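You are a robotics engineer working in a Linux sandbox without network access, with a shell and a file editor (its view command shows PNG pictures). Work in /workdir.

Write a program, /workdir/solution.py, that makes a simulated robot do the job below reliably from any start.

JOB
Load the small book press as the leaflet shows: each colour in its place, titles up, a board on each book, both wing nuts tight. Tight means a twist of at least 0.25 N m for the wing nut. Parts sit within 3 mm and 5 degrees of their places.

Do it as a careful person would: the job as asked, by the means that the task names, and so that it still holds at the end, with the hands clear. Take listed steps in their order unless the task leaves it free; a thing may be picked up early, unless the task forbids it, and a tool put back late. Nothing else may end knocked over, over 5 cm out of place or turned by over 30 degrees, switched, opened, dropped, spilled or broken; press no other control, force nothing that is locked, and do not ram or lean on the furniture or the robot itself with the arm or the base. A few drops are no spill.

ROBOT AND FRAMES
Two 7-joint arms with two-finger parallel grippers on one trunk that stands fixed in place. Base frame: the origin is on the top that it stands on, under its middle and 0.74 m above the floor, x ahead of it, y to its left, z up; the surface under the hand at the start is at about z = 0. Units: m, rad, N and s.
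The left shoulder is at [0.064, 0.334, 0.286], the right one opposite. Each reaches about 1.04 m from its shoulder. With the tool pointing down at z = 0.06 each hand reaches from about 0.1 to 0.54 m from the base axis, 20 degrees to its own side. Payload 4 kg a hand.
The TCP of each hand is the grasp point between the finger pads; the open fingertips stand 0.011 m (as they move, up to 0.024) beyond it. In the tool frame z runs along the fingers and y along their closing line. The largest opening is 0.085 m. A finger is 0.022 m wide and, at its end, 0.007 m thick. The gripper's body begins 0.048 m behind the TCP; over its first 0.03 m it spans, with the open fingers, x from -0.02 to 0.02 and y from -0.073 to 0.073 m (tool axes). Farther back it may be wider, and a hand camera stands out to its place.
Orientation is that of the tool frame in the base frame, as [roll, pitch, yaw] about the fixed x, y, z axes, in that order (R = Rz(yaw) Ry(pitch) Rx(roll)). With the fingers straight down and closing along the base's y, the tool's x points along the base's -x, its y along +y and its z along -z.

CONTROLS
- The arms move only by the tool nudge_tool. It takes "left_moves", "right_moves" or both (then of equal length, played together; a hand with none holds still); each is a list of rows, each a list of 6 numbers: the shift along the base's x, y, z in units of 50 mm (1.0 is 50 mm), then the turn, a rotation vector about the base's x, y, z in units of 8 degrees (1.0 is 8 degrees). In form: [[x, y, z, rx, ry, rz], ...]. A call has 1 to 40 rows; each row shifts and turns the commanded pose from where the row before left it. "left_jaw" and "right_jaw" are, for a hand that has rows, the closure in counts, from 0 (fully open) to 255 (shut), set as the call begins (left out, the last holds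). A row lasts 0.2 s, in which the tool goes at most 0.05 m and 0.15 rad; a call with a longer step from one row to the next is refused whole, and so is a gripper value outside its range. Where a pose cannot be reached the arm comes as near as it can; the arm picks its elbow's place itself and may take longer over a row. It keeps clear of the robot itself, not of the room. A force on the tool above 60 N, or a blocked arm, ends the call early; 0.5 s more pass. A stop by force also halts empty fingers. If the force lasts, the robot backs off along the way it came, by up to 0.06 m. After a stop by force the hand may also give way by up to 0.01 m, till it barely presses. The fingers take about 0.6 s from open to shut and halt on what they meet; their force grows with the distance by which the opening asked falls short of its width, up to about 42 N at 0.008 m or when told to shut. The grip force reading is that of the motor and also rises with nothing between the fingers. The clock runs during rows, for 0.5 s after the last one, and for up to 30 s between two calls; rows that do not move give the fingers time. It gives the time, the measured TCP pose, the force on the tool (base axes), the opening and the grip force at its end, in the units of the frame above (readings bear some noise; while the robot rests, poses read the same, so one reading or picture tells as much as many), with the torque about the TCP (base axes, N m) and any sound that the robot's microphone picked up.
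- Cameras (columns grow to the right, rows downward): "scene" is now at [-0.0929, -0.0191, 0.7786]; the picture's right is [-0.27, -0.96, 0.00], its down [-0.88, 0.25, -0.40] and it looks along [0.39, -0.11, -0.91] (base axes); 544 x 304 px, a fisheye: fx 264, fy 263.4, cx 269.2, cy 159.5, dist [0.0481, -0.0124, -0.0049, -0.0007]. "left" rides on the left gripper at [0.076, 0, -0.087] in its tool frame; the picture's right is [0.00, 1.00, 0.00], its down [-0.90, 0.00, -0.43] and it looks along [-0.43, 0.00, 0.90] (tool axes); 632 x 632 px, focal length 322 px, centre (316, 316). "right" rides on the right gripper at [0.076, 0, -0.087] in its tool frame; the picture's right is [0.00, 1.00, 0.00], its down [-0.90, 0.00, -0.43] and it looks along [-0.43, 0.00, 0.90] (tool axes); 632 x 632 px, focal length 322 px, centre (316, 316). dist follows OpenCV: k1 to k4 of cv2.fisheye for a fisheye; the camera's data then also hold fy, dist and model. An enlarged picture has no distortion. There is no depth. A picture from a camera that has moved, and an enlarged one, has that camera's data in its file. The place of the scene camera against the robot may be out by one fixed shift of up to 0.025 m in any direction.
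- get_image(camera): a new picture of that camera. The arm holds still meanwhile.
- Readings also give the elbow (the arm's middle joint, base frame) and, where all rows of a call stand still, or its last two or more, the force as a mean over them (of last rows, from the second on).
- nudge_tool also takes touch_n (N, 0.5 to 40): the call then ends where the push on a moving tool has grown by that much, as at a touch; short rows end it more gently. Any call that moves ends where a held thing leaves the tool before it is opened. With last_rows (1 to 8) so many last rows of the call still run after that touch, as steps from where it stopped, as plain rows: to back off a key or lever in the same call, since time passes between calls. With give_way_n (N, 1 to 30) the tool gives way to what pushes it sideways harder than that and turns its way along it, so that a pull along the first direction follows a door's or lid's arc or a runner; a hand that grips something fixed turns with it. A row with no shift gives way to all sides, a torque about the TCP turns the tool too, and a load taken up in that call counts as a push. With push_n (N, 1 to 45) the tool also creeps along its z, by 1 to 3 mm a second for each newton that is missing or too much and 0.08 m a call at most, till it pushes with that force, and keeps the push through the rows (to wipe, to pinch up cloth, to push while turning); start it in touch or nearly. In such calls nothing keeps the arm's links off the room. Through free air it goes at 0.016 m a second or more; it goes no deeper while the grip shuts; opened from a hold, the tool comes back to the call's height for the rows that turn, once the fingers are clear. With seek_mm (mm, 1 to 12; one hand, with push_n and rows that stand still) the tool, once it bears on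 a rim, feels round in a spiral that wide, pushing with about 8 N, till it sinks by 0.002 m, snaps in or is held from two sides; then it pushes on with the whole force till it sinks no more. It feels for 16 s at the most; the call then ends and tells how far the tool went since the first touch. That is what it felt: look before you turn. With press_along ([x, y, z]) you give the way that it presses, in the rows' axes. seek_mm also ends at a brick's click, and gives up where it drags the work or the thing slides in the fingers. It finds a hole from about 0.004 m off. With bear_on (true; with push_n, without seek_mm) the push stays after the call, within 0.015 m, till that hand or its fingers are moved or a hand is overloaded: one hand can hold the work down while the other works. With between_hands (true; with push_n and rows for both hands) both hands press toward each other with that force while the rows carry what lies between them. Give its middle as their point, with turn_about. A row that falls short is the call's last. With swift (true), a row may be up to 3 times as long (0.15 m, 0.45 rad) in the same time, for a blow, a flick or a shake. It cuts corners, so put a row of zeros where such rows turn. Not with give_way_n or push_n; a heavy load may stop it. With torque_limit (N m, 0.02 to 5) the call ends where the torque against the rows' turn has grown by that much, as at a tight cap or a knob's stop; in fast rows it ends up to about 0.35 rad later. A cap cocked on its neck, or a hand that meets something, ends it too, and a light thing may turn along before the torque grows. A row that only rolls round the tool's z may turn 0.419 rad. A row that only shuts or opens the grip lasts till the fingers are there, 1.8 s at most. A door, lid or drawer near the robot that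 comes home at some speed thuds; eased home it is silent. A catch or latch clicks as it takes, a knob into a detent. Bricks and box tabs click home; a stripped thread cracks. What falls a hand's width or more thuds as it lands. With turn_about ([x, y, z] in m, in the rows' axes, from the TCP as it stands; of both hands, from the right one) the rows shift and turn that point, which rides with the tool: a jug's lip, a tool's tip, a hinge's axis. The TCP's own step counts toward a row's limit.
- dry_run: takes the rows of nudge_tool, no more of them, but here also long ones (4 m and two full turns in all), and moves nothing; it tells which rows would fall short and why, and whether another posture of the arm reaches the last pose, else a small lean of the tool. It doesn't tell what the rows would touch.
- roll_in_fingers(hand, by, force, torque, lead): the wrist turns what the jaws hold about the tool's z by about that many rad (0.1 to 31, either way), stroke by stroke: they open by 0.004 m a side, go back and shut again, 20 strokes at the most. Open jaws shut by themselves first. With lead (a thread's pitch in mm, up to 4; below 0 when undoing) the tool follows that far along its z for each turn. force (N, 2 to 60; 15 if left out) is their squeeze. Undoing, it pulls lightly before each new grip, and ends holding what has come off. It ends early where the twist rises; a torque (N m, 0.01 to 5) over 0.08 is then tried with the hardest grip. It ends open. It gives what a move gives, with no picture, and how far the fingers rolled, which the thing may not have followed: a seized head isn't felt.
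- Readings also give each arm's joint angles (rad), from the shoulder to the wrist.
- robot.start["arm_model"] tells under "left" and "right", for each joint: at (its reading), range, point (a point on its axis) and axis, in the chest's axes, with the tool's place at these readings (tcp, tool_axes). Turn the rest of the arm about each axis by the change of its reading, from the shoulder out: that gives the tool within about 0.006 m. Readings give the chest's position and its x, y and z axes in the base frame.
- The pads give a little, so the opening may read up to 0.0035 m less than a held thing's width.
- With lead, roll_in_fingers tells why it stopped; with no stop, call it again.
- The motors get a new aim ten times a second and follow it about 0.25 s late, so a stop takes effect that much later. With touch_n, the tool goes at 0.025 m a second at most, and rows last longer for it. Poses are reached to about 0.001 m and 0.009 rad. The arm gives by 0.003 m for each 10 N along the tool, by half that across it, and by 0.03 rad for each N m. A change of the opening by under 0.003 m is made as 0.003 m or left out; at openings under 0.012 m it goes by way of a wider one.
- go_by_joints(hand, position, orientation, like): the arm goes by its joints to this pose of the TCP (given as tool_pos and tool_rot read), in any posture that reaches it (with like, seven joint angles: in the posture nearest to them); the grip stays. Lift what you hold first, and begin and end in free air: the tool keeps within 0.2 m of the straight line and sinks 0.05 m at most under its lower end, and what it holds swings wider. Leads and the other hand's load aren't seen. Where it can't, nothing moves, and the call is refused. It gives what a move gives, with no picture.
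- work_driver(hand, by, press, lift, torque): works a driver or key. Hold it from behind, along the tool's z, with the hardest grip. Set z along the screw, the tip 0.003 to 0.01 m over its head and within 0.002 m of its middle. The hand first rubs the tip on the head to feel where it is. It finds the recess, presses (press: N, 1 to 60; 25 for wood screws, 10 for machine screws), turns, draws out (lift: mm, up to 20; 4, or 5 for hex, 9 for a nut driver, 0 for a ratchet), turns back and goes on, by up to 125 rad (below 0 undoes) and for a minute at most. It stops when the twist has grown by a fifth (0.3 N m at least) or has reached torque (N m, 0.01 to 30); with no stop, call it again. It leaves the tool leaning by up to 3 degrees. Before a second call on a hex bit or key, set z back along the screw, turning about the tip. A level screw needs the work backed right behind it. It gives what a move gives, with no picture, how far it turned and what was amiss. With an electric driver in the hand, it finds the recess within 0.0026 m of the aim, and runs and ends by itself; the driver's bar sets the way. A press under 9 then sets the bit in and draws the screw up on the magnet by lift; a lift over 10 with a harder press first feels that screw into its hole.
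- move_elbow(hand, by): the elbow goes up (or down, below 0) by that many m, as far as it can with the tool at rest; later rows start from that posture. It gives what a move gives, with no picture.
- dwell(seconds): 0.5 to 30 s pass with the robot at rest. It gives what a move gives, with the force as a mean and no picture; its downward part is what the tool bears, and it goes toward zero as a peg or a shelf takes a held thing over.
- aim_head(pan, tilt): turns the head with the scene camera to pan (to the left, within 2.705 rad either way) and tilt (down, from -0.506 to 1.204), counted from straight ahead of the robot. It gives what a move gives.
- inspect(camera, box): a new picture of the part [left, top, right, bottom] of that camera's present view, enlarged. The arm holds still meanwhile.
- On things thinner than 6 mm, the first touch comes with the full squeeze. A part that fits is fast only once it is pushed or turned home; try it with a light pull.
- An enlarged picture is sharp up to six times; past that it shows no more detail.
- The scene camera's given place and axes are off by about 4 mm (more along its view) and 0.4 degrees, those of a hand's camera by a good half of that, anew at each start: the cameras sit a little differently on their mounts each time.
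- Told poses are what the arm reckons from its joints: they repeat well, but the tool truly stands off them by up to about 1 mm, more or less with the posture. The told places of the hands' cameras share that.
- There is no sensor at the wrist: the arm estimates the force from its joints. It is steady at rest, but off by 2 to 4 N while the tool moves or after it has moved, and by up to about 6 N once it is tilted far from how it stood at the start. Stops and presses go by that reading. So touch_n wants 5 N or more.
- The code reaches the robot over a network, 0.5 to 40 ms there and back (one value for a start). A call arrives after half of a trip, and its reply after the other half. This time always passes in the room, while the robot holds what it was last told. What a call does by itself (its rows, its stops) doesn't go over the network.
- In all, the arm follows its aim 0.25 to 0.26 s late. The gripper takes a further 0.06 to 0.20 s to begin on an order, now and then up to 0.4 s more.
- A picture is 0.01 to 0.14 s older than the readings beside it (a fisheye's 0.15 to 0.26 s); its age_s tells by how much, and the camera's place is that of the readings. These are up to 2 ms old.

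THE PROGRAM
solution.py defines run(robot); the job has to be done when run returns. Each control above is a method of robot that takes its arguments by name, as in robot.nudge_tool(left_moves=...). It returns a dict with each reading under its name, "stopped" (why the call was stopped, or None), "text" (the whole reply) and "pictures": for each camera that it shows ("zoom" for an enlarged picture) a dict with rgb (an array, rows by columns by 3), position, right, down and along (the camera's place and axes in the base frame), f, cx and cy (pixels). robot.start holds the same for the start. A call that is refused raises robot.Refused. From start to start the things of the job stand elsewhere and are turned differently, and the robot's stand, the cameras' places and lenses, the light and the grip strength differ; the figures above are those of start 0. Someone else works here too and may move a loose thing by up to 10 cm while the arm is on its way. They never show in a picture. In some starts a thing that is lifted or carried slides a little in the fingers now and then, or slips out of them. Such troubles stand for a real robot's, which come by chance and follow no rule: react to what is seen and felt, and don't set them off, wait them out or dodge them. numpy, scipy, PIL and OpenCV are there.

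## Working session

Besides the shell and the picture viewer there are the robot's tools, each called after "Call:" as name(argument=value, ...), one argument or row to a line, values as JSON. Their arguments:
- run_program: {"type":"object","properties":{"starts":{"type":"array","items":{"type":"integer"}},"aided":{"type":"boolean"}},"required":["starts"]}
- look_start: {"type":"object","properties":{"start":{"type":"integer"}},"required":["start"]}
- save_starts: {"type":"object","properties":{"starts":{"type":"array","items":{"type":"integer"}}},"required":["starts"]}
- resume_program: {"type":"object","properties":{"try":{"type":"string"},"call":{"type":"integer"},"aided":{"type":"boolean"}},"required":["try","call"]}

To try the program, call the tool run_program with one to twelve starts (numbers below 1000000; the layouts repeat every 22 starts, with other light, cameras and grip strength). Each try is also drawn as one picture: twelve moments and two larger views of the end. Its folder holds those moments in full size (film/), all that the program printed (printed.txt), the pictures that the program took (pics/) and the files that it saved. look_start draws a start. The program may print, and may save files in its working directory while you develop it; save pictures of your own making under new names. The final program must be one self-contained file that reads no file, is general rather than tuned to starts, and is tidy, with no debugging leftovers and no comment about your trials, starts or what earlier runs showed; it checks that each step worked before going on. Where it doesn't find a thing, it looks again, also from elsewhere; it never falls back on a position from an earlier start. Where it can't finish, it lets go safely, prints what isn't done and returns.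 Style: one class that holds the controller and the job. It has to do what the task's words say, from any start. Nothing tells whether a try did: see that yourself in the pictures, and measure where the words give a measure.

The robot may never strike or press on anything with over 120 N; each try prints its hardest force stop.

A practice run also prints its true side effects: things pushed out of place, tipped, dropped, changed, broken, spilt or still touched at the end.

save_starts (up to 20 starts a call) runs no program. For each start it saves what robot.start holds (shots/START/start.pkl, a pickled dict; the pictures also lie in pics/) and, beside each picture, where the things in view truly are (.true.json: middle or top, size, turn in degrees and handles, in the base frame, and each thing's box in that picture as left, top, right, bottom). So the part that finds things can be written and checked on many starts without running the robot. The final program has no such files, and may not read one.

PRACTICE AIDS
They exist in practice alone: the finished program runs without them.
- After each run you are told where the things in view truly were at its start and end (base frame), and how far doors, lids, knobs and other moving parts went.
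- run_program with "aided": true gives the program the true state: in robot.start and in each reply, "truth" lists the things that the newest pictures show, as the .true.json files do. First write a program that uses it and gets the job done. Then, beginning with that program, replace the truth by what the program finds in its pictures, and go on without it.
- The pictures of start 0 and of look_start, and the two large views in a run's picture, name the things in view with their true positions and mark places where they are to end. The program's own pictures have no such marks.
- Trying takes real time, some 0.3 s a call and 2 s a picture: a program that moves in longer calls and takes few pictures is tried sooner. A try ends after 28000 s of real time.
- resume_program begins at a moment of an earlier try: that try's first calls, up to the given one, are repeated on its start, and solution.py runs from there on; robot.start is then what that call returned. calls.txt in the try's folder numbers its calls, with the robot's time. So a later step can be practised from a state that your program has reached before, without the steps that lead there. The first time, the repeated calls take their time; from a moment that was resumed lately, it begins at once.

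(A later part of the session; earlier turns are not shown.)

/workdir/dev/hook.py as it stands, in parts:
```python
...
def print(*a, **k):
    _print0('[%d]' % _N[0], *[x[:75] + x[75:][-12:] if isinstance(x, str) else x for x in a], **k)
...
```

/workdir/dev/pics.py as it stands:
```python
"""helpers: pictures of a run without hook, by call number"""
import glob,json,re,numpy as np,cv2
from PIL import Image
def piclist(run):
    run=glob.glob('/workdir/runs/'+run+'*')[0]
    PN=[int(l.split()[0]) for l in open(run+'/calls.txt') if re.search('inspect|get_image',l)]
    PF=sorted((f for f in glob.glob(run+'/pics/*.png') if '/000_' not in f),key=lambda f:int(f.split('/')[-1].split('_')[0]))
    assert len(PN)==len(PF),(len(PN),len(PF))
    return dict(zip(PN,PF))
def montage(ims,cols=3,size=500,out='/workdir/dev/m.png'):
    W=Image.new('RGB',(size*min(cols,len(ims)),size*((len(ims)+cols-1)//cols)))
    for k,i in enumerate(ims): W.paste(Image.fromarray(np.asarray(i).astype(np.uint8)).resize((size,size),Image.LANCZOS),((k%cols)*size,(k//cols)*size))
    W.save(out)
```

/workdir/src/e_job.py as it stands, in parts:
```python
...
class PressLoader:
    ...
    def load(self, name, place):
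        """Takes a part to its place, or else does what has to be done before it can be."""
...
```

Call:
run_program(
  starts=[132,133,134,135,136,137,138,139,140,141,142,143],
)

```text
start 132: the program ran to its end; ended at 1198 s after 670 calls; force stops 0; side effects: none; picture: runs/072_start132/film.png
truly, at the start (base frame, m): small book press middle [0.363, -0.128, 0.066], turned -91.0 degrees; miniature book middle [0.37, 0.17, 0.011], turned -88.0 degrees; pressing board middle [0.272, -0.328, 0.009], turned -92.0 degrees; miniature book middle [0.272, 0.252, 0.011], turned -93.0 degrees; pressing board middle [0.272, -0.41, 0.009], turned -89.0 degrees; miniature book middle [0.272, 0.088, 0.011], turned -89.0 degrees; pressing board middle [0.272, -0.492, 0.009], turned -87.0 degrees; miniature book middle [0.37, 0.088, 0.011], turned -88.0 degrees; pressing board middle [0.37, -0.328, 0.009], turned -92.0 degrees; miniature book middle [0.272, 0.17, 0.011], turned -93.0 degrees; pressing board middle [0.37, -0.41, 0.009], turned -89.0 degrees; miniature book middle [0.37, 0.252, 0.011], turned -89.0 degrees; pressing board middle [0.37, -0.492, 0.009], turned -87.0 degrees; press beam middle [0.453, -0.41, 0.013], turned -90.0 degrees; steel collar middle [0.45, 0.195, 0.009], turned -90.0 degrees; steel collar middle [0.45, 0.145, 0.009], turned -90.0 degrees
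truly, at the end (base frame, m): small book press middle [0.363, -0.128, 0.066], turned -91.0 degrees; miniature book middle [0.364, -0.086, 0.029], turned -91.0 degrees; pressing board middle [0.363, -0.168, 0.04], turned -92.0 degrees; miniature book middle [0.363, -0.169, 0.029], turned -91.0 degrees; pressing board middle [0.366, -0.086, 0.086], turned -91.0 degrees; miniature book middle [0.365, -0.086, 0.052], turned -91.0 degrees; pressing board middle [0.363, -0.169, 0.086], turned -91.0 degrees; miniature book middle [0.363, -0.17, 0.052], turned -91.0 degrees; pressing board middle [0.364, -0.086, 0.04], turned -91.0 degrees; miniature book middle [0.365, -0.086, 0.075], turned -91.0 degrees; pressing board middle [0.364, -0.17, 0.063], turned -91.0 degrees; miniature book middle [0.363, -0.17, 0.075], turned -92.0 degrees; pressing board middle [0.365, -0.086, 0.063], turned -91.0 degrees; press beam middle [0.364, -0.128, 0.099], turned 88.0 degrees; steel collar middle [0.362, -0.231, 0.113], turned -121.0 degrees; wing nut middle [0.361, -0.23, 0.129], turned -156.0 degrees
[42] survey 4s 17 least merit 0.76
[670] The press is loaded and both wing nuts are tight.
bea 4.5,0.7/0.5/0.96 | g3.3@89 | g2.8@89 | g0.7@70 | g-0.6@158 | T0.34 | g-0.3@129 | T0.58 | g-0.3@77 | T0.70 | boa 0.5,1.6/0.2/0.87 | boa -0.7,0.6/0.1/1.00 least confirms []
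calls 670 cpu 35

start 133: the program ran to its end; ended at 1147 s after 639 calls; force stops 0; side effects: none; picture: runs/072_start133/film.png
truly, at the start (base frame, m): small book press middle [0.328, -0.129, 0.066], turned -129.0 degrees; miniature book middle [0.37, 0.17, 0.011], turned -88.0 degrees; pressing board middle [0.272, -0.328, 0.009], turned -92.0 degrees; miniature book middle [0.272, 0.252, 0.011], turned -93.0 degrees; pressing board middle [0.272, -0.41, 0.009], turned -89.0 degrees; miniature book middle [0.272, 0.088, 0.011], turned -89.0 degrees; pressing board middle [0.272, -0.492, 0.009], turned -87.0 degrees; miniature book middle [0.37, 0.088, 0.011], turned -88.0 degrees; pressing board middle [0.37, -0.328, 0.009], turned -92.0 degrees; miniature book middle [0.272, 0.17, 0.011], turned -93.0 degrees; pressing board middle [0.37, -0.41, 0.009], turned -89.0 degrees; miniature book middle [0.37, 0.252, 0.011], turned -89.0 degrees; pressing board middle [0.37, -0.492, 0.009], turned -87.0 degrees; press beam middle [0.453, -0.41, 0.013], turned -90.0 degrees; steel collar middle [0.45, 0.195, 0.009], turned -90.0 degrees; steel collar middle [0.45, 0.145, 0.009], turned -90.0 degrees
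truly, at the end (base frame, m): small book press middle [0.328, -0.129, 0.066], turned -129.0 degrees; miniature book middle [0.355, -0.096, 0.029], turned -129.0 degrees; pressing board middle [0.302, -0.162, 0.04], turned -129.0 degrees; miniature book middle [0.302, -0.162, 0.029], turned -129.0 degrees; pressing board middle [0.356, -0.095, 0.086], turned -129.0 degrees; miniature book middle [0.355, -0.096, 0.052], turned -129.0 degrees; pressing board middle [0.303, -0.161, 0.086], turned -129.0 degrees; miniature book middle [0.302, -0.162, 0.052], turned -129.0 degrees; pressing board middle [0.355, -0.096, 0.063], turned -129.0 degrees; miniature book middle [0.355, -0.096, 0.075], turned -129.0 degrees; pressing board middle [0.355, -0.096, 0.04], turned -129.0 degrees; miniature book middle [0.302, -0.161, 0.075], turned -130.0 degrees; pressing board middle [0.303, -0.162, 0.063], turned -129.0 degrees; press beam middle [0.329, -0.129, 0.1], turned 51.0 degrees; steel collar middle [0.264, -0.208, 0.113], turned -129.0 degrees; steel collar middle [0.392, -0.05, 0.113], turned -99.0 degrees
[42] survey 4s 17 least merit 0.76
[639] The press is loaded and both wing nuts are tight.
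g3.3@136 | g2.4@133 | g0.7@105 | g0.4@123 | T0.97 | g-0.3@165 | T0.89 | boa -1.6,1.1/0.1/1.00 | boa -0.8,1.3/0.1/1.00 least confirms []
calls 639 cpu 35

start 134: the program ran to its end; ended at 1169 s after 641 calls; force stops 0; side effects: none; picture: runs/072_start134/film.png
truly, at the start (base frame, m): small book press middle [0.334, -0.116, 0.066], turned 149.0 degrees; miniature book middle [0.365, 0.163, 0.011], turned -88.0 degrees; pressing board middle [0.271, -0.335, 0.009], turned -92.0 degrees; miniature book middle [0.267, 0.246, 0.011], turned -93.0 degrees; pressing board middle [0.27, -0.417, 0.009], turned -89.0 degrees; miniature book middle [0.266, 0.082, 0.011], turned -89.0 degrees; pressing board middle [0.27, -0.499, 0.009], turned -87.0 degrees; miniature book middle [0.364, 0.081, 0.011], turned -88.0 degrees; pressing board middle [0.369, -0.336, 0.009], turned -92.0 degrees; miniature book middle [0.267, 0.164, 0.011], turned -93.0 degrees; pressing board middle [0.368, -0.418, 0.009], turned -89.0 degrees; miniature book middle [0.365, 0.245, 0.011], turned -89.0 degrees; pressing board middle [0.368, -0.5, 0.009], turned -87.0 degrees; press beam middle [0.451, -0.418, 0.013], turned -90.0 degrees; steel collar middle [0.445, 0.188, 0.009], turned -90.0 degrees; steel collar middle [0.444, 0.138, 0.009], turned -90.0 degrees
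truly, at the end (base frame, m): small book press middle [0.334, -0.116, 0.066], turned 149.0 degrees; miniature book middle [0.369, -0.138, 0.029], turned 149.0 degrees; pressing board middle [0.298, -0.093, 0.04], turned -31.0 degrees; pressing board middle [0.37, -0.137, 0.04], turned -31.0 degrees; miniature book middle [0.369, -0.138, 0.052], turned 148.0 degrees; pressing board middle [0.298, -0.094, 0.086], turned -31.0 degrees; miniature book middle [0.298, -0.095, 0.052], turned 149.0 degrees; pressing board middle [0.298, -0.095, 0.063], turned -31.0 degrees; miniature book middle [0.37, -0.138, 0.075], turned 148.0 degrees; pressing board middle [0.371, -0.138, 0.063], turned -31.0 degrees; miniature book middle [0.298, -0.095, 0.075], turned 148.0 degrees; pressing board middle [0.37, -0.138, 0.086], turned -31.0 degrees; press beam middle [0.333, -0.116, 0.1], turned -32.0 degrees; steel collar middle [0.247, -0.064, 0.113], turned -122.0 degrees; steel collar middle [0.421, -0.17, 0.113], turned -123.0 degrees; wing nut middle [0.421, -0.17, 0.129], turned 150.0 degrees
[42] survey 5s 17 least merit 0.80
[641] The press is loaded and both wing nuts are tight.
g3.0@152 | g2.8@148 | g0.9@15 | g-0.2@31 | T0.65 | g-0.4@174 | T0.53 | boa 0.3,-0.8/0.1/1.00 | boa -0.2,0.1/0.7/1.00 least confirms []
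calls 641 cpu 45

start 135: the program ran to its end; ended at 1126 s after 614 calls; force stops 0; side effects: none; picture: runs/072_start135/film.png
truly, at the start (base frame, m): small book press middle [0.352, 0.204, 0.066], turned -38.0 degrees; miniature book middle [0.37, 0.47, 0.011], turned -88.0 degrees; pressing board middle [0.259, -0.026, 0.009], turned -91.0 degrees; miniature book middle [0.272, 0.552, 0.011], turned -93.0 degrees; pressing board middle [0.26, -0.108, 0.009], turned -88.0 degrees; miniature book middle [0.272, 0.388, 0.011], turned -89.0 degrees; pressing board middle [0.262, -0.19, 0.009], turned -86.0 degrees; miniature book middle [0.37, 0.388, 0.011], turned -88.0 degrees; pressing board middle [0.357, -0.024, 0.009], turned -91.0 degrees; miniature book middle [0.272, 0.47, 0.011], turned -93.0 degrees; pressing board middle [0.358, -0.106, 0.009], turned -88.0 degrees; miniature book middle [0.37, 0.552, 0.011], turned -89.0 degrees; pressing board middle [0.36, -0.188, 0.009], turned -86.0 degrees; press beam middle [0.441, -0.104, 0.013], turned -89.0 degrees; steel collar middle [0.45, 0.495, 0.009], turned -90.0 degrees; steel collar middle [0.45, 0.445, 0.009], turned -90.0 degrees
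truly, at the end (base frame, m): small book press middle [0.352, 0.204, 0.066], turned -37.0 degrees; miniature book middle [0.319, 0.229, 0.029], turned -37.0 degrees; pressing board middle [0.318, 0.23, 0.063], turned -38.0 degrees; miniature book middle [0.386, 0.179, 0.029], turned -37.0 degrees; pressing board middle [0.386, 0.18, 0.086], turned -37.0 degrees; miniature book middle [0.319, 0.23, 0.052], turned -37.0 degrees; pressing board middle [0.32, 0.23, 0.086], turned -37.0 degrees; miniature book middle [0.386, 0.179, 0.052], turned -38.0 degrees; pressing board middle [0.385, 0.178, 0.04], turned -37.0 degrees; miniature book middle [0.319, 0.23, 0.075], turned -37.0 degrees; pressing board middle [0.318, 0.23, 0.04], turned -37.0 degrees; miniature book middle [0.386, 0.178, 0.075], turned -37.0 degrees; pressing board middle [0.386, 0.178, 0.063], turned -38.0 degrees; press beam middle [0.352, 0.204, 0.1], turned -37.0 degrees; steel collar middle [0.432, 0.142, 0.113], turned -157.0 degrees; steel collar middle [0.271, 0.266, 0.113], turned -128.0 degrees
[42] survey 5s 17 least merit 0.78
[614] The press is loaded and both wing nuts are tight.
g3.3@146 | g2.8@139 | g0.7@119 | g0.3@23 | T0.81 | g-0.3@165 | T1.23 | boa 1.5,1.0/0.6/1.00 | boa -0.4,1.6/0.2/1.00 least confirms []
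calls 614 cpu 31

start 136: the program ran to its end; ended at 1273 s after 672 calls; force stops 0; side effects: none; picture: runs/072_start136/film.png
truly, at the start (base frame, m): small book press middle [0.306, -0.188, 0.066], turned -23.0 degrees; miniature book middle [0.36, 0.108, 0.011], turned -91.0 degrees; pressing board middle [0.254, -0.37, 0.009], turned -100.0 degrees; miniature book middle [0.267, 0.195, 0.011], turned -96.0 degrees; pressing board middle [0.243, -0.451, 0.009], turned -97.0 degrees; miniature book middle [0.258, 0.031, 0.011], turned -92.0 degrees; pressing board middle [0.231, -0.532, 0.009], turned -95.0 degrees; miniature book middle [0.356, 0.026, 0.011], turned -91.0 degrees; pressing board middle [0.351, -0.383, 0.009], turned -100.0 degrees; miniature book middle [0.262, 0.113, 0.011], turned -96.0 degrees; pressing board middle [0.34, -0.465, 0.009], turned -97.0 degrees; miniature book middle [0.364, 0.19, 0.011], turned -92.0 degrees; pressing board middle [0.328, -0.546, 0.009], turned -95.0 degrees; press beam middle [0.422, -0.476, 0.013], turned -98.0 degrees; steel collar middle [0.441, 0.129, 0.009], turned -93.0 degrees; steel collar middle [0.439, 0.079, 0.009], turned -93.0 degrees
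truly, at the end (base frame, m): small book press middle [0.306, -0.187, 0.066], turned -23.0 degrees; miniature book middle [0.266, -0.171, 0.029], turned -22.0 degrees; pressing board middle [0.345, -0.203, 0.063], turned -23.0 degrees; miniature book middle [0.343, -0.203, 0.029], turned -23.0 degrees; pressing board middle [0.267, -0.171, 0.086], turned -23.0 degrees; miniature book middle [0.267, -0.171, 0.052], turned -23.0 degrees; pressing board middle [0.344, -0.203, 0.086], turned -23.0 degrees; miniature book middle [0.344, -0.204, 0.052], turned -23.0 degrees; pressing board middle [0.267, -0.172, 0.04], turned -23.0 degrees; miniature book middle [0.267, -0.17, 0.075], turned -23.0 degrees; pressing board middle [0.268, -0.172, 0.063], turned -23.0 degrees; miniature book middle [0.344, -0.203, 0.075], turned -23.0 degrees; pressing board middle [0.344, -0.203, 0.04], turned -23.0 degrees; press beam middle [0.305, -0.187, 0.1], turned -24.0 degrees; steel collar middle [0.4, -0.228, 0.113], turned -116.0 degrees; steel collar middle [0.212, -0.147, 0.113], turned -146.0 degrees
[42] survey 5s 17 least merit 0.72
[138] Setback: the green is not where it was seen.
[150] hunt green [0.256 0.032] 12s [([0.258, 0.031, 0.003], 0, 0.99)]
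[672] The press is loaded and both wing nuts are tight.
boa 1.3,-0.7/0.2/1.00 | boa -0.1,1.5/0.2/1.00 | g3.3@69 | g2.5@156 | g0.7@50 | g0.3@134 | T0.54 | g-0.2@95 | T0.73 | boa 0.0,-0.5/0.5/1.00 | boa -0.2,0.7/0.4/1.00 least confirms [(0.52, 'gre', 138), (0.53, 'gre', 138), (0.74, 'gre', 133)]
calls 672 cpu 75

start 137: the program ran to its end; ended at 1235 s after 669 calls; force stops 0; side effects: none; picture: runs/072_start137/film.png
truly, at the start (base frame, m): small book press middle [0.357, -0.135, 0.066], turned 176.0 degrees; miniature book middle [0.37, 0.12, 0.011], turned -88.0 degrees; pressing board middle [0.269, -0.375, 0.009], turned -92.0 degrees; miniature book middle [0.272, 0.202, 0.011], turned -93.0 degrees; pressing board middle [0.269, -0.457, 0.009], turned -89.0 degrees; miniature book middle [0.272, 0.038, 0.011], turned -89.0 degrees; pressing board middle [0.268, -0.539, 0.009], turned -87.0 degrees; miniature book middle [0.37, 0.038, 0.011], turned -88.0 degrees; pressing board middle [0.367, -0.375, 0.009], turned -92.0 degrees; miniature book middle [0.272, 0.12, 0.011], turned -93.0 degrees; pressing board middle [0.367, -0.457, 0.009], turned -89.0 degrees; miniature book middle [0.37, 0.202, 0.011], turned -89.0 degrees; pressing board middle [0.366, -0.539, 0.009], turned -87.0 degrees; press beam middle [0.45, -0.458, 0.013], turned -90.0 degrees; steel collar middle [0.45, 0.145, 0.009], turned -90.0 degrees; steel collar middle [0.45, 0.095, 0.009], turned -90.0 degrees
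truly, at the end (base frame, m): small book press middle [0.357, -0.135, 0.066], turned 176.0 degrees; miniature book middle [0.399, -0.138, 0.029], turned 176.0 degrees; pressing board middle [0.316, -0.132, 0.086], turned -4.0 degrees; pressing board middle [0.4, -0.138, 0.086], turned -4.0 degrees; miniature book middle [0.399, -0.139, 0.052], turned 176.0 degrees; pressing board middle [0.316, -0.133, 0.063], turned -4.0 degrees; miniature book middle [0.316, -0.133, 0.052], turned 176.0 degrees; pressing board middle [0.398, -0.139, 0.04], turned -4.0 degrees; miniature book middle [0.399, -0.138, 0.075], turned 176.0 degrees; pressing board middle [0.399, -0.138, 0.063], turned -4.0 degrees; miniature book middle [0.315, -0.132, 0.075], turned 176.0 degrees; pressing board middle [0.315, -0.131, 0.04], turned -4.0 degrees; press beam middle [0.358, -0.136, 0.1], turned -4.0 degrees; steel collar middle [0.256, -0.128, 0.113], turned -125.0 degrees; wing nut middle [0.256, -0.128, 0.13], turned -71.0 degrees; wing nut middle [0.459, -0.143, 0.129], turned 50.0 degrees
[44] survey 5s 17 least merit 0.75
[203] Setback: the board is not where it was seen.
[215] hunt board [ 0.288 -0.375] 8s [([0.344, -0.361, 0.003], 0, 1.0)]
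[669] The press is loaded and both wing nuts are tight.
g2.9@89 | g2.9@89 | g1.0@3 | g-0.1@141 | T0.55 | g-0.4@150 | T0.72 | boa -0.5,-1.1/0.5/1.00 | boa 0.1,-0.6/0.0/1.00 least confirms [(0.73, 'bea', 336)]
calls 669 cpu 57

start 138: the program ran to its end; ended at 1204 s after 635 calls; force stops 0; side effects: none; picture: runs/072_start138/film.png
truly, at the start (base frame, m): small book press middle [0.363, -0.11, 0.066], turned 59.0 degrees; miniature book middle [0.37, 0.17, 0.011], turned -88.0 degrees; pressing board middle [0.255, -0.332, 0.009], turned -88.0 degrees; miniature book middle [0.272, 0.252, 0.011], turned -93.0 degrees; pressing board middle [0.262, -0.414, 0.009], turned -85.0 degrees; miniature book middle [0.272, 0.088, 0.011], turned -89.0 degrees; pressing board middle [0.268, -0.495, 0.009], turned -83.0 degrees; miniature book middle [0.37, 0.088, 0.011], turned -88.0 degrees; pressing board middle [0.353, -0.324, 0.009], turned -88.0 degrees; miniature book middle [0.272, 0.17, 0.011], turned -93.0 degrees; pressing board middle [0.359, -0.406, 0.009], turned -85.0 degrees; miniature book middle [0.37, 0.252, 0.011], turned -89.0 degrees; pressing board middle [0.366, -0.488, 0.009], turned -83.0 degrees; press beam middle [0.442, -0.4, 0.013], turned -86.0 degrees; steel collar middle [0.45, 0.195, 0.009], turned -90.0 degrees; steel collar middle [0.45, 0.145, 0.009], turned -90.0 degrees
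truly, at the end (base frame, m): small book press middle [0.363, -0.11, 0.066], turned 59.0 degrees; miniature book middle [0.341, -0.146, 0.029], turned 59.0 degrees; pressing board middle [0.342, -0.147, 0.063], turned -121.0 degrees; miniature book middle [0.383, -0.074, 0.029], turned 59.0 degrees; pressing board middle [0.385, -0.073, 0.086], turned -121.0 degrees; miniature book middle [0.342, -0.146, 0.052], turned 59.0 degrees; pressing board middle [0.341, -0.147, 0.04], turned -121.0 degrees; miniature book middle [0.384, -0.074, 0.052], turned 59.0 degrees; pressing board middle [0.384, -0.074, 0.04], turned -121.0 degrees; miniature book middle [0.342, -0.147, 0.075], turned 59.0 degrees; pressing board middle [0.385, -0.074, 0.063], turned -120.0 degrees; miniature book middle [0.384, -0.073, 0.075], turned 59.0 degrees; pressing board middle [0.341, -0.146, 0.086], turned -120.0 degrees; press beam middle [0.363, -0.11, 0.1], turned 59.0 degrees; steel collar middle [0.311, -0.199, 0.113], turned -134.0 degrees; steel collar middle [0.415, -0.022, 0.113], turned -91.0 degrees
[42] survey 4s 17 least merit 0.72
[635] The press is loaded and both wing nuts are tight.
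pur -1.7,-0.4/0.5/1.00 | pur -0.6,-0.5/0.3/0.79 | col -1.4,-0.6/0.0/0.82 | g3.2@148 | g2.6@148 | g0.8@153 | g0.2@93 | T0.56 | g-0.1@172 | T0.60 | boa -0.9,-0.3/0.1/1.00 | boa 1.8,-0.6/0.4/1.00 least confirms []
calls 635 cpu 55

start 139: the program ran to its end; ended at 1188 s after 667 calls; force stops 0; side effects: none; picture: runs/072_start139/film.png
truly, at the start (base frame, m): small book press middle [0.377, -0.128, 0.066], turned -83.0 degrees; miniature book middle [0.381, 0.148, 0.011], turned 92.0 degrees; pressing board middle [0.272, -0.328, 0.009], turned -92.0 degrees; miniature book middle [0.26, 0.232, 0.011], turned -91.0 degrees; pressing board middle [0.272, -0.41, 0.009], turned -89.0 degrees; miniature book middle [0.266, 0.068, 0.011], turned -87.0 degrees; pressing board middle [0.272, -0.492, 0.009], turned -87.0 degrees; miniature book middle [0.364, 0.072, 0.011], turned -86.0 degrees; pressing board middle [0.37, -0.328, 0.009], turned -92.0 degrees; miniature book middle [0.263, 0.15, 0.011], turned -91.0 degrees; pressing board middle [0.37, -0.41, 0.009], turned -89.0 degrees; miniature book middle [0.357, 0.236, 0.011], turned -87.0 degrees; pressing board middle [0.37, -0.492, 0.009], turned -87.0 degrees; press beam middle [0.453, -0.41, 0.013], turned -90.0 degrees; steel collar middle [0.44, 0.182, 0.009], turned -88.0 degrees; steel collar middle [0.442, 0.132, 0.009], turned -88.0 degrees
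truly, at the end (base frame, m): small book press middle [0.377, -0.128, 0.066], turned -83.0 degrees; miniature book middle [0.372, -0.086, 0.029], turned -82.0 degrees; pressing board middle [0.374, -0.087, 0.063], turned -82.0 degrees; miniature book middle [0.383, -0.168, 0.029], turned -82.0 degrees; pressing board middle [0.373, -0.086, 0.086], turned -82.0 degrees; miniature book middle [0.373, -0.087, 0.052], turned -83.0 degrees; pressing board middle [0.383, -0.169, 0.086], turned -83.0 degrees; miniature book middle [0.384, -0.169, 0.052], turned -83.0 degrees; pressing board middle [0.383, -0.169, 0.04], turned -82.0 degrees; miniature book middle [0.373, -0.086, 0.075], turned -82.0 degrees; pressing board middle [0.383, -0.169, 0.063], turned -83.0 degrees; miniature book middle [0.383, -0.169, 0.075], turned -83.0 degrees; pressing board middle [0.373, -0.086, 0.04], turned -83.0 degrees; press beam middle [0.378, -0.128, 0.099], turned 97.0 degrees; steel collar middle [0.39, -0.23, 0.113], turned -110.0 degrees; steel collar middle [0.365, -0.028, 0.113], turned -110.0 degrees
[43] survey 4s 17 least merit 0.77
[667] The press is loaded and both wing nuts are tight.
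boa 0.6,1.4/0.3/1.00 | g3.2@108 | g2.8@100 | g0.7@95 | g-0.6@161 | T0.42 | g-0.2@146 | T0.60 | g-0.5@36 | T0.74 | boa 0.7,0.8/0.2/1.00 | boa -0.5,1.2/0.2/0.94 least confirms []
calls 667 cpu 34

start 140: the program ran to its end; ended at 1396 s after 725 calls; force stops 0; side effects: none; picture: runs/072_start140/film.png
truly, at the start (base frame, m): small book press middle [0.364, -0.134, 0.066], turned -92.0 degrees; miniature book middle [0.37, 0.17, 0.011], turned -88.0 degrees; pressing board middle [0.272, -0.328, 0.009], turned -92.0 degrees; miniature book middle [0.272, 0.252, 0.011], turned -93.0 degrees; pressing board middle [0.272, -0.41, 0.009], turned -89.0 degrees; miniature book middle [0.272, 0.088, 0.011], turned -89.0 degrees; pressing board middle [0.272, -0.492, 0.009], turned -87.0 degrees; miniature book middle [0.37, 0.088, 0.011], turned -88.0 degrees; pressing board middle [0.37, -0.328, 0.009], turned -92.0 degrees; miniature book middle [0.272, 0.17, 0.011], turned -93.0 degrees; pressing board middle [0.37, -0.41, 0.009], turned -89.0 degrees; miniature book middle [0.37, 0.252, 0.011], turned -89.0 degrees; pressing board middle [0.37, -0.492, 0.009], turned -87.0 degrees; press beam middle [0.453, -0.41, 0.013], turned -90.0 degrees; steel collar middle [0.45, 0.195, 0.009], turned -90.0 degrees; steel collar middle [0.45, 0.145, 0.009], turned -90.0 degrees
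truly, at the end (base frame, m): small book press middle [0.364, -0.134, 0.066], turned -92.0 degrees; miniature book middle [0.365, -0.092, 0.029], turned -92.0 degrees; pressing board middle [0.365, -0.093, 0.04], turned -92.0 degrees; miniature book middle [0.363, -0.176, 0.029], turned -92.0 degrees; pressing board middle [0.366, -0.092, 0.086], turned -92.0 degrees; miniature book middle [0.365, -0.092, 0.052], turned -92.0 degrees; pressing board middle [0.363, -0.177, 0.086], turned -93.0 degrees; miniature book middle [0.363, -0.175, 0.052], turned -92.0 degrees; pressing board middle [0.362, -0.177, 0.063], turned -92.0 degrees; miniature book middle [0.365, -0.092, 0.075], turned -92.0 degrees; pressing board middle [0.363, -0.177, 0.04], turned -92.0 degrees; miniature book middle [0.363, -0.176, 0.075], turned -92.0 degrees; pressing board middle [0.365, -0.092, 0.063], turned -92.0 degrees; press beam middle [0.365, -0.135, 0.1], turned 88.0 degrees; steel collar middle [0.361, -0.237, 0.113], turned -122.0 degrees; wing nut middle [0.36, -0.236, 0.129], turned -147.0 degrees
[44] survey 4s 17 least merit 0.77
[52] Setback: the red is not where it was seen.
[64] hunt red [0.352 0.17 ] 18s [([0.394, 0.19, 0.004], 0, 0.93)]
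[85] rearrange red True
[97] hunt red [0.372 0.149] 11s [([0.372, 0.171, 0.005], 0, 0.98)]
[284] Setback: the left hand did not get to its aim (stopped in row 12 (left handasured one).
[296] hunt purple [0.333 0.052] 23s [([0.375, 0.104, 0.005], 1, 0.95)]
[725] The press is loaded and both wing nuts are tight.
boa 1.3,-0.0/0.0/1.00 | boa 1.4,0.1/0.1/1.00 | pur -1.8,0.2/0.0/1.00 | g3.2@81 | g2.7@85 | g0.6@69 | g-0.7@167 | T0.59 | g0.1@136 | T0.80 | boa 0.6,0.3/0.0/1.00 | boa 1.4,0.0/0.7/1.00 least confirms []
calls 725 cpu 92

start 141: the program ran to its end; ended at 1576 s after 800 calls; force stops 0; side effects: none; picture: runs/072_start141/film.png
truly, at the start (base frame, m): small book press middle [0.304, -0.16, 0.066], turned 117.0 degrees; miniature book middle [0.37, 0.12, 0.011], turned -88.0 degrees; pressing board middle [0.258, -0.376, 0.009], turned -89.0 degrees; miniature book middle [0.272, 0.202, 0.011], turned -93.0 degrees; pressing board middle [0.262, -0.458, 0.009], turned -86.0 degrees; miniature book middle [0.272, 0.038, 0.011], turned -89.0 degrees; pressing board middle [0.266, -0.54, 0.009], turned -84.0 degrees; miniature book middle [0.37, 0.038, 0.011], turned -88.0 degrees; pressing board middle [0.356, -0.371, 0.009], turned -89.0 degrees; miniature book middle [0.272, 0.12, 0.011], turned -93.0 degrees; pressing board middle [0.36, -0.453, 0.009], turned -86.0 degrees; miniature book middle [0.37, 0.202, 0.011], turned -89.0 degrees; pressing board middle [0.364, -0.535, 0.009], turned -84.0 degrees; press beam middle [0.443, -0.449, 0.013], turned -87.0 degrees; steel collar middle [0.45, 0.145, 0.009], turned -90.0 degrees; steel collar middle [0.45, 0.095, 0.009], turned -90.0 degrees
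truly, at the end (base frame, m): small book press middle [0.304, -0.16, 0.066], turned 117.0 degrees; miniature book middle [0.324, -0.197, 0.029], turned 117.0 degrees; pressing board middle [0.324, -0.198, 0.063], turned -63.0 degrees; pressing board middle [0.324, -0.198, 0.086], turned -63.0 degrees; miniature book middle [0.324, -0.198, 0.052], turned 117.0 degrees; pressing board middle [0.285, -0.123, 0.04], turned -63.0 degrees; miniature book middle [0.286, -0.123, 0.052], turned 117.0 degrees; pressing board middle [0.286, -0.123, 0.063], turned -63.0 degrees; miniature book middle [0.324, -0.197, 0.075], turned 117.0 degrees; pressing board middle [0.286, -0.123, 0.086], turned -63.0 degrees; miniature book middle [0.285, -0.123, 0.075], turned 117.0 degrees; pressing board middle [0.323, -0.197, 0.04], turned -63.0 degrees; press beam middle [0.305, -0.16, 0.099], turned 117.0 degrees; steel collar middle [0.257, -0.069, 0.113], turned -123.0 degrees; steel collar middle [0.35, -0.251, 0.113], turned -123.0 degrees; wing nut middle [0.351, -0.251, 0.13], turned 167.0 degrees
[42] survey 4s 17 least merit 0.78
[144] Setback: the left hand did not get to its aim (stopped in row 6 (left hand)asured one).
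[156] hunt green [0.291 0.039] 16s [([0.306, 0.048, 0.04], 90, 0.95)]
[237] rearrange green True
[249] hunt green [0.301 0.057] 20s [([0.274, 0.04, 0.004], 0, 1.0)]
[328] Setback: the board is not where it was seen.
[340] hunt board [ 0.378 -0.451] 8s [([0.35, -0.482, 0.004], 1, 1.0)]
[800] The press is loaded and both wing nuts are tight.
boa -0.9,-1.3/0.2/1.00 | boa -0.9,-1.2/0.1/0.93 | boa -1.1,-1.1/0.3/1.00 | boa -1.0,-1.3/0.1/1.00 | boa -1.3,-1.4/0.2/0.91 | boa -1.2,-1.0/0.3/1.00 | boa -1.2,-1.1/0.3/0.91 | yel -0.6,-1.3/0.2/1.00 | yel -0.5,-1.4/0.3/1.00 | boa -1.3,-0.8/0.5/1.00 | bea -0.9,-0.5/0.1/0.76 | g3.3@114 | g2.7@113 | g0.7@96 | g-0.7@18 | T1.10 | g-0.1@176 | T0.68 | boa -0.5,-0.3/0.4/0.99 | boa -2.0,-0.5/0.1/0.99 least confirms []
calls 800 cpu 104

start 142: the program ran to its end; ended at 1527 s after 833 calls; force stops 0; side effects: none; picture: runs/072_start142/film.png
truly, at the start (base frame, m): small book press middle [0.375, -0.13, 0.066], turned -101.0 degrees; miniature book middle [0.37, 0.17, 0.011], turned -88.0 degrees; pressing board middle [0.256, -0.332, 0.009], turned -95.0 degrees; miniature book middle [0.272, 0.252, 0.011], turned -93.0 degrees; pressing board middle [0.252, -0.414, 0.009], turned -92.0 degrees; miniature book middle [0.272, 0.088, 0.011], turned -89.0 degrees; pressing board middle [0.248, -0.496, 0.009], turned -90.0 degrees; miniature book middle [0.37, 0.088, 0.011], turned -88.0 degrees; pressing board middle [0.353, -0.337, 0.009], turned -95.0 degrees; miniature book middle [0.272, 0.17, 0.011], turned -93.0 degrees; pressing board middle [0.35, -0.419, 0.009], turned -92.0 degrees; miniature book middle [0.37, 0.252, 0.011], turned -89.0 degrees; pressing board middle [0.346, -0.501, 0.009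], turned -90.0 degrees; press beam middle [0.432, -0.423, 0.013], turned -93.0 degrees; steel collar middle [0.45, 0.195, 0.009], turned -90.0 degrees; steel collar middle [0.45, 0.145, 0.009], turned -90.0 degrees
truly, at the end (base frame, m): small book press middle [0.374, -0.131, 0.066], turned -101.0 degrees; miniature book middle [0.382, -0.089, 0.029], turned -100.0 degrees; pressing board middle [0.368, -0.172, 0.063], turned -101.0 degrees; miniature book middle [0.367, -0.172, 0.029], turned -100.0 degrees; pressing board middle [0.368, -0.172, 0.086], turned -100.0 degrees; miniature book middle [0.381, -0.089, 0.052], turned -100.0 degrees; pressing board middle [0.383, -0.089, 0.04], turned -100.0 degrees; miniature book middle [0.367, -0.172, 0.052], turned -100.0 degrees; pressing board middle [0.368, -0.172, 0.04], turned -101.0 degrees; miniature book middle [0.383, -0.089, 0.075], turned -100.0 degrees; pressing board middle [0.383, -0.088, 0.086], turned -101.0 degrees; miniature book middle [0.368, -0.172, 0.075], turned -100.0 degrees; pressing board middle [0.383, -0.089, 0.063], turned -100.0 degrees; press beam middle [0.375, -0.131, 0.099], turned 79.0 degrees; steel collar middle [0.356, -0.23, 0.113], turned -131.0 degrees; wing nut middle [0.356, -0.231, 0.13], turned -75.0 degrees
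[42] survey 4s 17 least merit 0.76
[633] Setback: a board under the beam is out of its place.
[707] Setback: the press is not where it was.
[833] The press is loaded and both wing nuts are tight.
boa -0.2,1.3/0.1/1.00 | boa -1.4,0.8/0.4/1.00 | g3.2@166 | g2.8@77 | g0.7@163 | g-0.2@132 | T0.80 | g-0.5@38 | T1.09 | boa -2.6,0.6/0.2/1.00 | boa -0.1,1.1/0.4/1.00 | g-0.5@175 | g-0.1@99 | g-0.3@134 | g2.1@171 | g1.9@99 | g0.7@142 | g0.5@56 | T0.65 | g-0.6@4 | T0.59 | boa -1.4,0.7/0.2/1.00 | boa -0.0,1.2/0.6/1.00 least confirms [(0.72, 'nut', 388)]
calls 833 cpu 39

start 143: the program ran to its end; ended at 1215 s after 649 calls; force stops 0; side effects: none; picture: runs/072_start143/film.png
truly, at the start (base frame, m): small book press middle [0.339, -0.132, 0.066], turned 28.0 degrees; miniature book middle [0.349, 0.156, 0.011], turned -87.0 degrees; pressing board middle [0.253, -0.31, 0.009], turned -95.0 degrees; miniature book middle [0.25, 0.237, 0.011], turned -92.0 degrees; pressing board middle [0.249, -0.392, 0.009], turned -92.0 degrees; miniature book middle [0.252, 0.073, 0.011], turned -88.0 degrees; pressing board middle [0.245, -0.474, 0.009], turned -90.0 degrees; miniature book middle [0.35, 0.074, 0.011], turned -87.0 degrees; pressing board middle [0.351, -0.315, 0.009], turned -95.0 degrees; miniature book middle [0.251, 0.155, 0.011], turned -92.0 degrees; pressing board middle [0.347, -0.397, 0.009], turned -92.0 degrees; miniature book middle [0.348, 0.238, 0.011], turned -88.0 degrees; pressing board middle [0.343, -0.479, 0.009], turned -90.0 degrees; press beam middle [0.43, -0.401, 0.013], turned -93.0 degrees; steel collar middle [0.429, 0.182, 0.009], turned -89.0 degrees; steel collar middle [0.429, 0.132, 0.009], turned -89.0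 degrees
truly, at the end (base frame, m): small book press middle [0.339, -0.132, 0.066], turned 27.0 degrees; miniature book middle [0.302, -0.151, 0.029], turned 27.0 degrees; pressing board middle [0.376, -0.112, 0.063], turned 27.0 degrees; miniature book middle [0.377, -0.113, 0.029], turned 28.0 degrees; pressing board middle [0.302, -0.151, 0.086], turned 27.0 degrees; miniature book middle [0.302, -0.15, 0.052], turned 27.0 degrees; pressing board middle [0.376, -0.112, 0.086], turned 28.0 degrees; miniature book middle [0.377, -0.111, 0.052], turned 27.0 degrees; pressing board middle [0.375, -0.112, 0.04], turned 27.0 degrees; miniature book middle [0.3, -0.15, 0.075], turned 27.0 degrees; pressing board middle [0.302, -0.152, 0.04], turned 28.0 degrees; miniature book middle [0.376, -0.112, 0.075], turned 28.0 degrees; pressing board middle [0.302, -0.151, 0.063], turned 27.0 degrees; press beam middle [0.338, -0.132, 0.1], turned 27.0 degrees; steel collar middle [0.43, -0.085, 0.113], turned -122.0 degrees; steel collar middle [0.249, -0.179, 0.113], turned -123.0 degrees
[45] survey 5s 17 least merit 0.82
[649] The press is loaded and both wing nuts are tight.
yel 1.6,0.2/0.2/0.98 | pur -1.4,1.2/0.4/1.00 | pur -0.7,1.2/0.3/0.69 | g3.3@119 | g2.6@115 | g0.5@92 | g0.2@57 | T0.82 | g-0.3@4 | T0.69 | boa 0.1,0.0/0.8/1.00 | boa -0.4,-0.2/0.1/1.00 least confirms []
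calls 649 cpu 51
```

```bash
cd /workdir && python - <<'E'
import sys,pickle; sys.path.insert(0,'dev')
import numpy as np, cv2
from pics import *
D=pickle.load(open('runs/072_start142/log.pkl','rb'))
P=piclist('072_start142')
print([n for n in P if 625<n<725])
ims=[]
for f in D['fits']:
    if 625<f['n']<712 and 'press' in f['model']:
        print(f['n'],f['model'],round(f['support'],2),np.round(f['pose'][:3,3],4),np.round(f['start'][:3,3],4))
        im=np.array(Image.open(P[f['n']]).convert('RGB'))
        for (u,v),m,w in zip(f['uv'],f['miss'],f['weight']):
            cv2.circle(im,(int(u),int(v)),2,(0,255,0) if abs(m)<0.0004 and w>0 else (255,0,0),-1)
        ims.append(im)
montage(ims[-3:],3,632)
import glob
S=[]
for run in sorted(glob.glob('runs/07[02]*_*')+glob.glob('runs/067*_*')):
    D=pickle.load(open(run+'/log.pkl','rb'))
    s=[(round(float(f['support']),2),f['n']) for f in D['fits'] if 'press' in f['model'] and f['n']>45]
    S.append((run[5:],sorted(s)[:3]))
for s in sorted(S,key=lambda s:s[1])[:12]: print(s)
E
```

```text
[631, 633, 635, 650, 682, 707, 713, 715, 717, 719]
631 press_model.<locals>.model 0.98 [ 3.758e-01 -1.331e-01  1.000e-04] [ 3.747e-01 -1.319e-01  2.000e-04]
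633 press_model.<locals>.model 0.91 [ 0.3755 -0.132  -0.0004] [ 3.758e-01 -1.331e-01  1.000e-04]
707 press_model.<locals>.model 0.44 [ 3.743e-01 -1.323e-01  3.000e-04] [ 3.758e-01 -1.331e-01  1.000e-04]
('072_start142', [(0.44, 707), (0.82, 831), (0.83, 180)])
('070_start123', [(0.66, 401), (0.76, 378), (0.8, 669)])
('070_start128', [(0.68, 643), (0.81, 284), (0.82, 200)])
('072_start137', [(0.7, 268), (0.78, 172), (0.78, 393)])
('067_start114', [(0.71, 105), (0.73, 270), (0.74, 188)])
('067_start119', [(0.71, 385), (0.79, 151), (0.81, 103)])
('072_start141', [(0.71, 511), (0.78, 537), (0.8, 164)])
('070_start122', [(0.73, 123), (0.83, 166), (0.83, 209)])
('067_start115', [(0.73, 335), (0.77, 642), (0.79, 276)])
('070_start129', [(0.73, 357), (0.76, 334), (0.78, 128)])
('067_start108', [(0.73, 396), (0.75, 800), (0.76, 147)])
('072_start143', [(0.73, 647), (0.75, 645), (0.76, 167)])
```

View /workdir/dev/m.png

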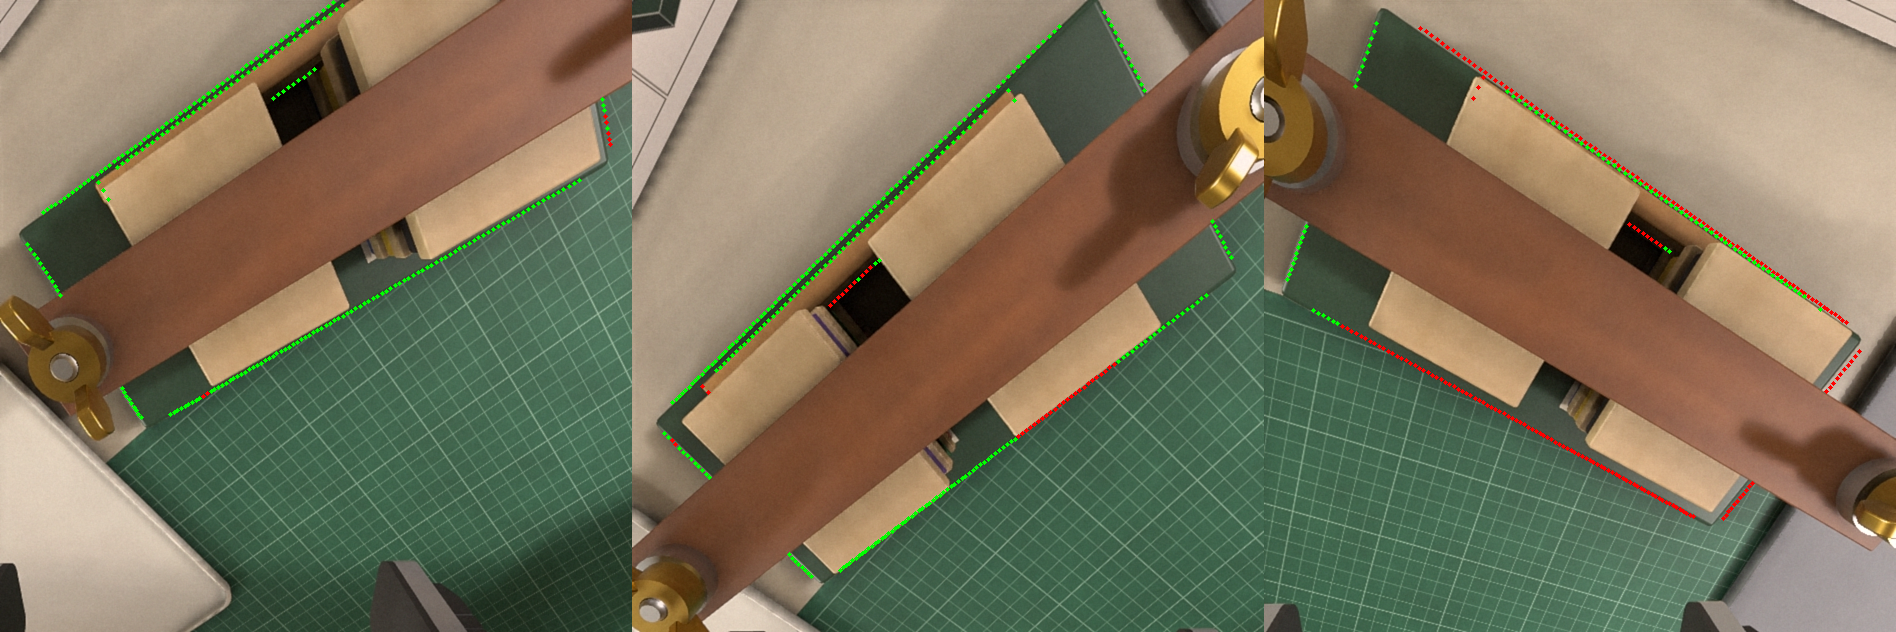

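```bash
cd /workdir && cat > dev/bias.py <<'E'
import sys,pickle,glob
import numpy as np
from scipy.spatial.transform import Rotation as Ro
np.set_printoptions(precision=2, suppress=True, linewidth=200)
R=[]
for run in sorted(sum([glob.glob('runs/%s_*'%k) for k in sys.argv[1:]],[])):
    D=pickle.load(open(run+'/log.pkl','rb')); L={x[0]:x for x in D['log']}
    for n,name,nv,press,place,pose,sup in D['reviews']:
        if nv!=1 or name in('beam','collar') or sup<0.8: continue
        # the release before
        k=next((k for k in range(n,n-7,-1) if L[k][1]=='nudge_tool' and L[k][2].get('touch_n')==7),None)
        if k is None: continue
        h='left' if 'left_moves' in L[k][2] else 'right'
        rot=Ro.from_euler('xyz',L[k][3][h+'_tool_rot']).as_matrix()
        e=(pose-press@place)[:3,3]*1e3; e[2]=0
        if np.linalg.norm(e)>4: continue
        r=np.array(L[k][3][h+'_tool_pos'])-[0.062,0.333*(1 if h=='left' else -1),0]; r[2]=0; r/=np.linalg.norm(r)
        rel=(np.array(L[k+1][3][h+'_tool_pos'])-L[k][3][h+'_tool_pos'])*1e3
        R.append((run[5:],h,name=='board',place[2,3],e[:2],(rot.T@e)[:2],(press[:3,:3].T@e)[:2],np.array([e@r,np.cross(r,e)[2]]),rel[:2]))
for h in('left','right'):
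  for b in (False,True):
    S=[x for x in R if x[1]==h and x[2]==b]
    if len(S)<5: continue
    print(h,'board' if b else 'book',len(S),*['%s %s±%s'%(t,np.mean([x[i] for x in S],0),np.std([x[i] for x in S],0)) for t,i in(('base',4),('tool',5),('press',6),('radial',7),('rel',8))],sep='\n   ')
print('rms',np.sqrt(np.mean([x[4]@x[4] for x in R])))
E
python dev/bias.py 067 070 072
```

```text
left
   book
   216
   base [0.26 0.  ]±[0.53 0.48]
   tool [ 0.06 -0.23]±[0.48 0.54]
   press [-0.19  0.06]±[0.58 0.45]
   radial [0.13 0.22]±[0.47 0.54]
   rel [-0.1   0.15]±[0.24 0.26]
left
   board
   6
   base [0.27 0.02]±[0.63 0.36]
   tool [-0.41 -0.07]±[0.52 0.39]
   press [ 0.07 -0.4 ]±[0.42 0.51]
   radial [0.13 0.24]±[0.34 0.64]
   rel [-0.08  0.05]±[0.12 0.11]
right
   board
   220
   base [0.3 0.1]±[0.53 0.6 ]
   tool [0.36 0.04]±[0.58 0.52]
   press [-0.06 -0.04]±[0.52 0.69]
   radial [ 0.32 -0.09]±[0.52 0.61]
   rel [-0.09 -0.07]±[0.2 0.2]
rms 0.8127929090104601
```

```bash
cd /workdir && python - <<'E'
import pickle,glob,ast
C=set()
for r in glob.glob('runs/072_*'): C|=pickle.load(open(r+'/log.pkl','rb'))['cov']
src=open('old/sol_072.py').read(); lines=src.split('\n'); end=next(i for i,l in enumerate(lines) if 'development hooks' in l)
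T=ast.parse(src)
miss=[]
for f in ast.walk(T):
    if isinstance(f,ast.FunctionDef) and f.lineno<end:
        for s in ast.walk(f):
            if isinstance(s,ast.stmt) and s is not f and not (isinstance(s,ast.Expr) and isinstance(s.value,ast.Constant)) and s.lineno not in C: miss.append((s.lineno,f.name))
for n,f in sorted(set(miss)): print(n,f,':',lines[n-1].strip()[:110])
E
```

```text
205 find_edges : return None
269 fit : return SimpleNamespace(pose=pose, mend=mend, support=0.0, strength=0.0)
363 slab_model : size = SIZE[kind]
364 slab_model : half, middle = size / 2 - 0.12 * MM, np.array([0, 0, size[2] / 2])
366 slab_model : def model(eye):
381 slab_model : return model
601 relief : steps = np.arange(-half, half, 0.6 * MM)
602 relief : sheet = grid(middle[0] + steps, middle[1] + steps, 0).reshape(len(steps), -1, 3)
603 relief : best, heights, crisp = np.zeros((3, len(steps), len(steps)))
604 relief : for z in np.arange(0, 0.1, 2.5 * MM):
605 relief : tones = []
606 relief : for rgb, seen in (colours_at(view, frame(z=z), sheet) for view in views):
607 relief : fine, coarse = (cv2.GaussianBlur(np.log(rgb + 20), (0, 0), blur) for blur in (1, 3))
608 relief : tones.append((fine - coarse) * seen[..., None])
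609 relief : common = np.mean(tones, 0)
610 relief : shared, total = (cv2.GaussianBlur(each.mean(-1), (0, 0), 3) for each in (common ** 2, np.mean(np.square(tones)
611 relief : agreement, slope = shared / (total + 0.008 ** 2), np.square(np.gradient(common, axis=(0, 1))).sum((0, 3))
612 relief : better = agreement > best
613 relief : best[better], heights[better], crisp[better] = agreement[better], z, (slope > cv2.blur(slope, (15, 15)))[bette
614 relief : return np.dstack([sheet[..., :2], heights])[(best > 0.8) & (crisp > 0)]
655 colour_match : return 0.0
739 nut_on_post : return None
1042 descend : raise Failed(f"the {hand} hand was stopped on its way down")
1058 reaches : return False
1163 find_press : raise Failed("the press is nowhere to be seen")
1173 calibrate : raise Failed("the press is not where it was seen")
1249 hunt : self.see_clutter(hand, part)
1253 see_clutter : middle, half = middle_of(part.name, part.pose)[:2], min(size_of(part.name).max() / 2 + 0.05, 0.13)
1254 see_clutter : views = self.orbit(hand, np.clip(middle, *self.area), corners(half, half, 0.02, *middle), aside=0.03)
1255 see_clutter : points = relief(views, middle, half)
1256 see_clutter : points = points[(points[:, 2] > TRAY_RIM) & (self.beyond(points) > TRAY_MARGIN)]
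1257 see_clutter : for pose, size in self.solids(hand):
1258 see_clutter : points = points[gaps(pose, size, points) > 3 * MM]
1259 see_clutter : columns = np.linspace(points * [1, 1, 0], points, 12).reshape(-1, 3)
1260 see_clutter : self.clutter = np.unique(np.round(np.vstack([self.clutter, columns]) / (1.5 * MM)), axis=0) * 1.5 * MM
1265 locate : self.survey([name])
1270 locate : self.hunt(name, point)
1273 locate : self.missed = []
1274 locate : raise Failed(f"the {name} is nowhere to be seen")
1312 plan : return None
1336 plan : refusals += 1
1368 take : raise Failed(f"the {part.name} has shifted")
1370 take : growth = fingertip(grip.width) - fingertip(opening)
1371 take : if short + growth > size_of(part.name)[2] - TIP_RISE[kind_of(part.name)] - 2.5 * MM:
1372 take : self.blocked.append(goal)
1373 take : raise Failed(f"the fingers met something beside the {part.name}")
1374 take : self.move(hand, raised(self.tool(hand), growth))
1378 take : if propped:
1379 take : self.blocked.append(goal)
1380 take : raise Failed(f"the {part.name} is not in the fingers")
1391 in_hand : raise Failed(f"the {name} does not show in the fingers")
1430 rearrange : return False
1439 make_way : self.blocked = []
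1440 make_way : raise Failed(f"there is no way to grip the {part.name}")
1451 stack : raise Failed(f"the {name} has slid too far in the fingers")
1464 stack : raise Failed(f"the {name} did not come down on its stack")
1486 sight_post : raise Failed("the post is not where it was")
1501 thread : raise Failed(f"the {name} does not go over the post")
1508 thread : raise Failed(f"the {name} did not come down to its place")
1523 press_home : self.todo.insert(0, self.loaded.pop())
1524 press_home : self.loose.append(SimpleNamespace(name=name, pose=self.press[hand] @ place))
1525 press_home : raise Failed("the beam does not lie on both stacks")
1559 review : self.hunt(part.name, part.pose[:2, 3])
1599 see_nut : self.loaded, self.todo = without(self.loaded, entry), [entry]
1600 see_nut : raise Failed("a wing nut is not on its post")
1621 wind_nut : raise Failed("the wing nut is not in the fingers")
1663 tighten : raise Failed("the wing nuts do not come tight")
1667 set_right : length = SIZE["board"][1]
1668 set_right : grip = min((frame(z=TIP_RISE["board"] + fingertip(length), yaw=yaw) @ DOWN for yaw in (0, np.pi)),
1670 set_right : take, goal = level(board.pose) @ grip, level(board.place) @ grip
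1671 set_right : take[2, 3] = goal[2, 3]
1672 set_right : points = corners(*SIZE["board"][:2] / 2, 0)
1673 set_right : self.errand = errand_of(hand, None, OPEN)
1674 set_right : self.travel(hand, take, OPEN)
1675 set_right : self.settle(hand, take, points, 0.6 * MM)
1676 set_right : self.jaws(hand, length - 10 * MM)
1677 set_right : if not self.holds(hand, length):
1678 set_right : raise Failed("the board is not in the fingers")
1679 set_right : self.move(hand, raised(take, 1 * MM), raised(goal, 1 * MM), stride=1 * MM)
1680 set_right : self.settle(hand, raised(goal, 1 * MM), points, 0.6 * MM)
1681 set_right : self.lower(hand, goal)
1682 set_right : self.release(hand, OPEN)
1683 set_right : self.errand = None
1704 close : self.set_right(hand, board)
1727 let_go : self.put_down(hand, origin)
1742 recover : self.find_press()
1773 run : self.let_go()
1777 run : print(f"The hands are not parked: {failure}.")
1780 run : elif self.tight:
1781 run : print("Not done: the wing nuts are tight, but the boards under the beam were not seen in their places.")
1783 run : print("Not done: " + "".join(f"load the {name}, " for name, _ in self.todo) + "tighten the wing nuts.")
```

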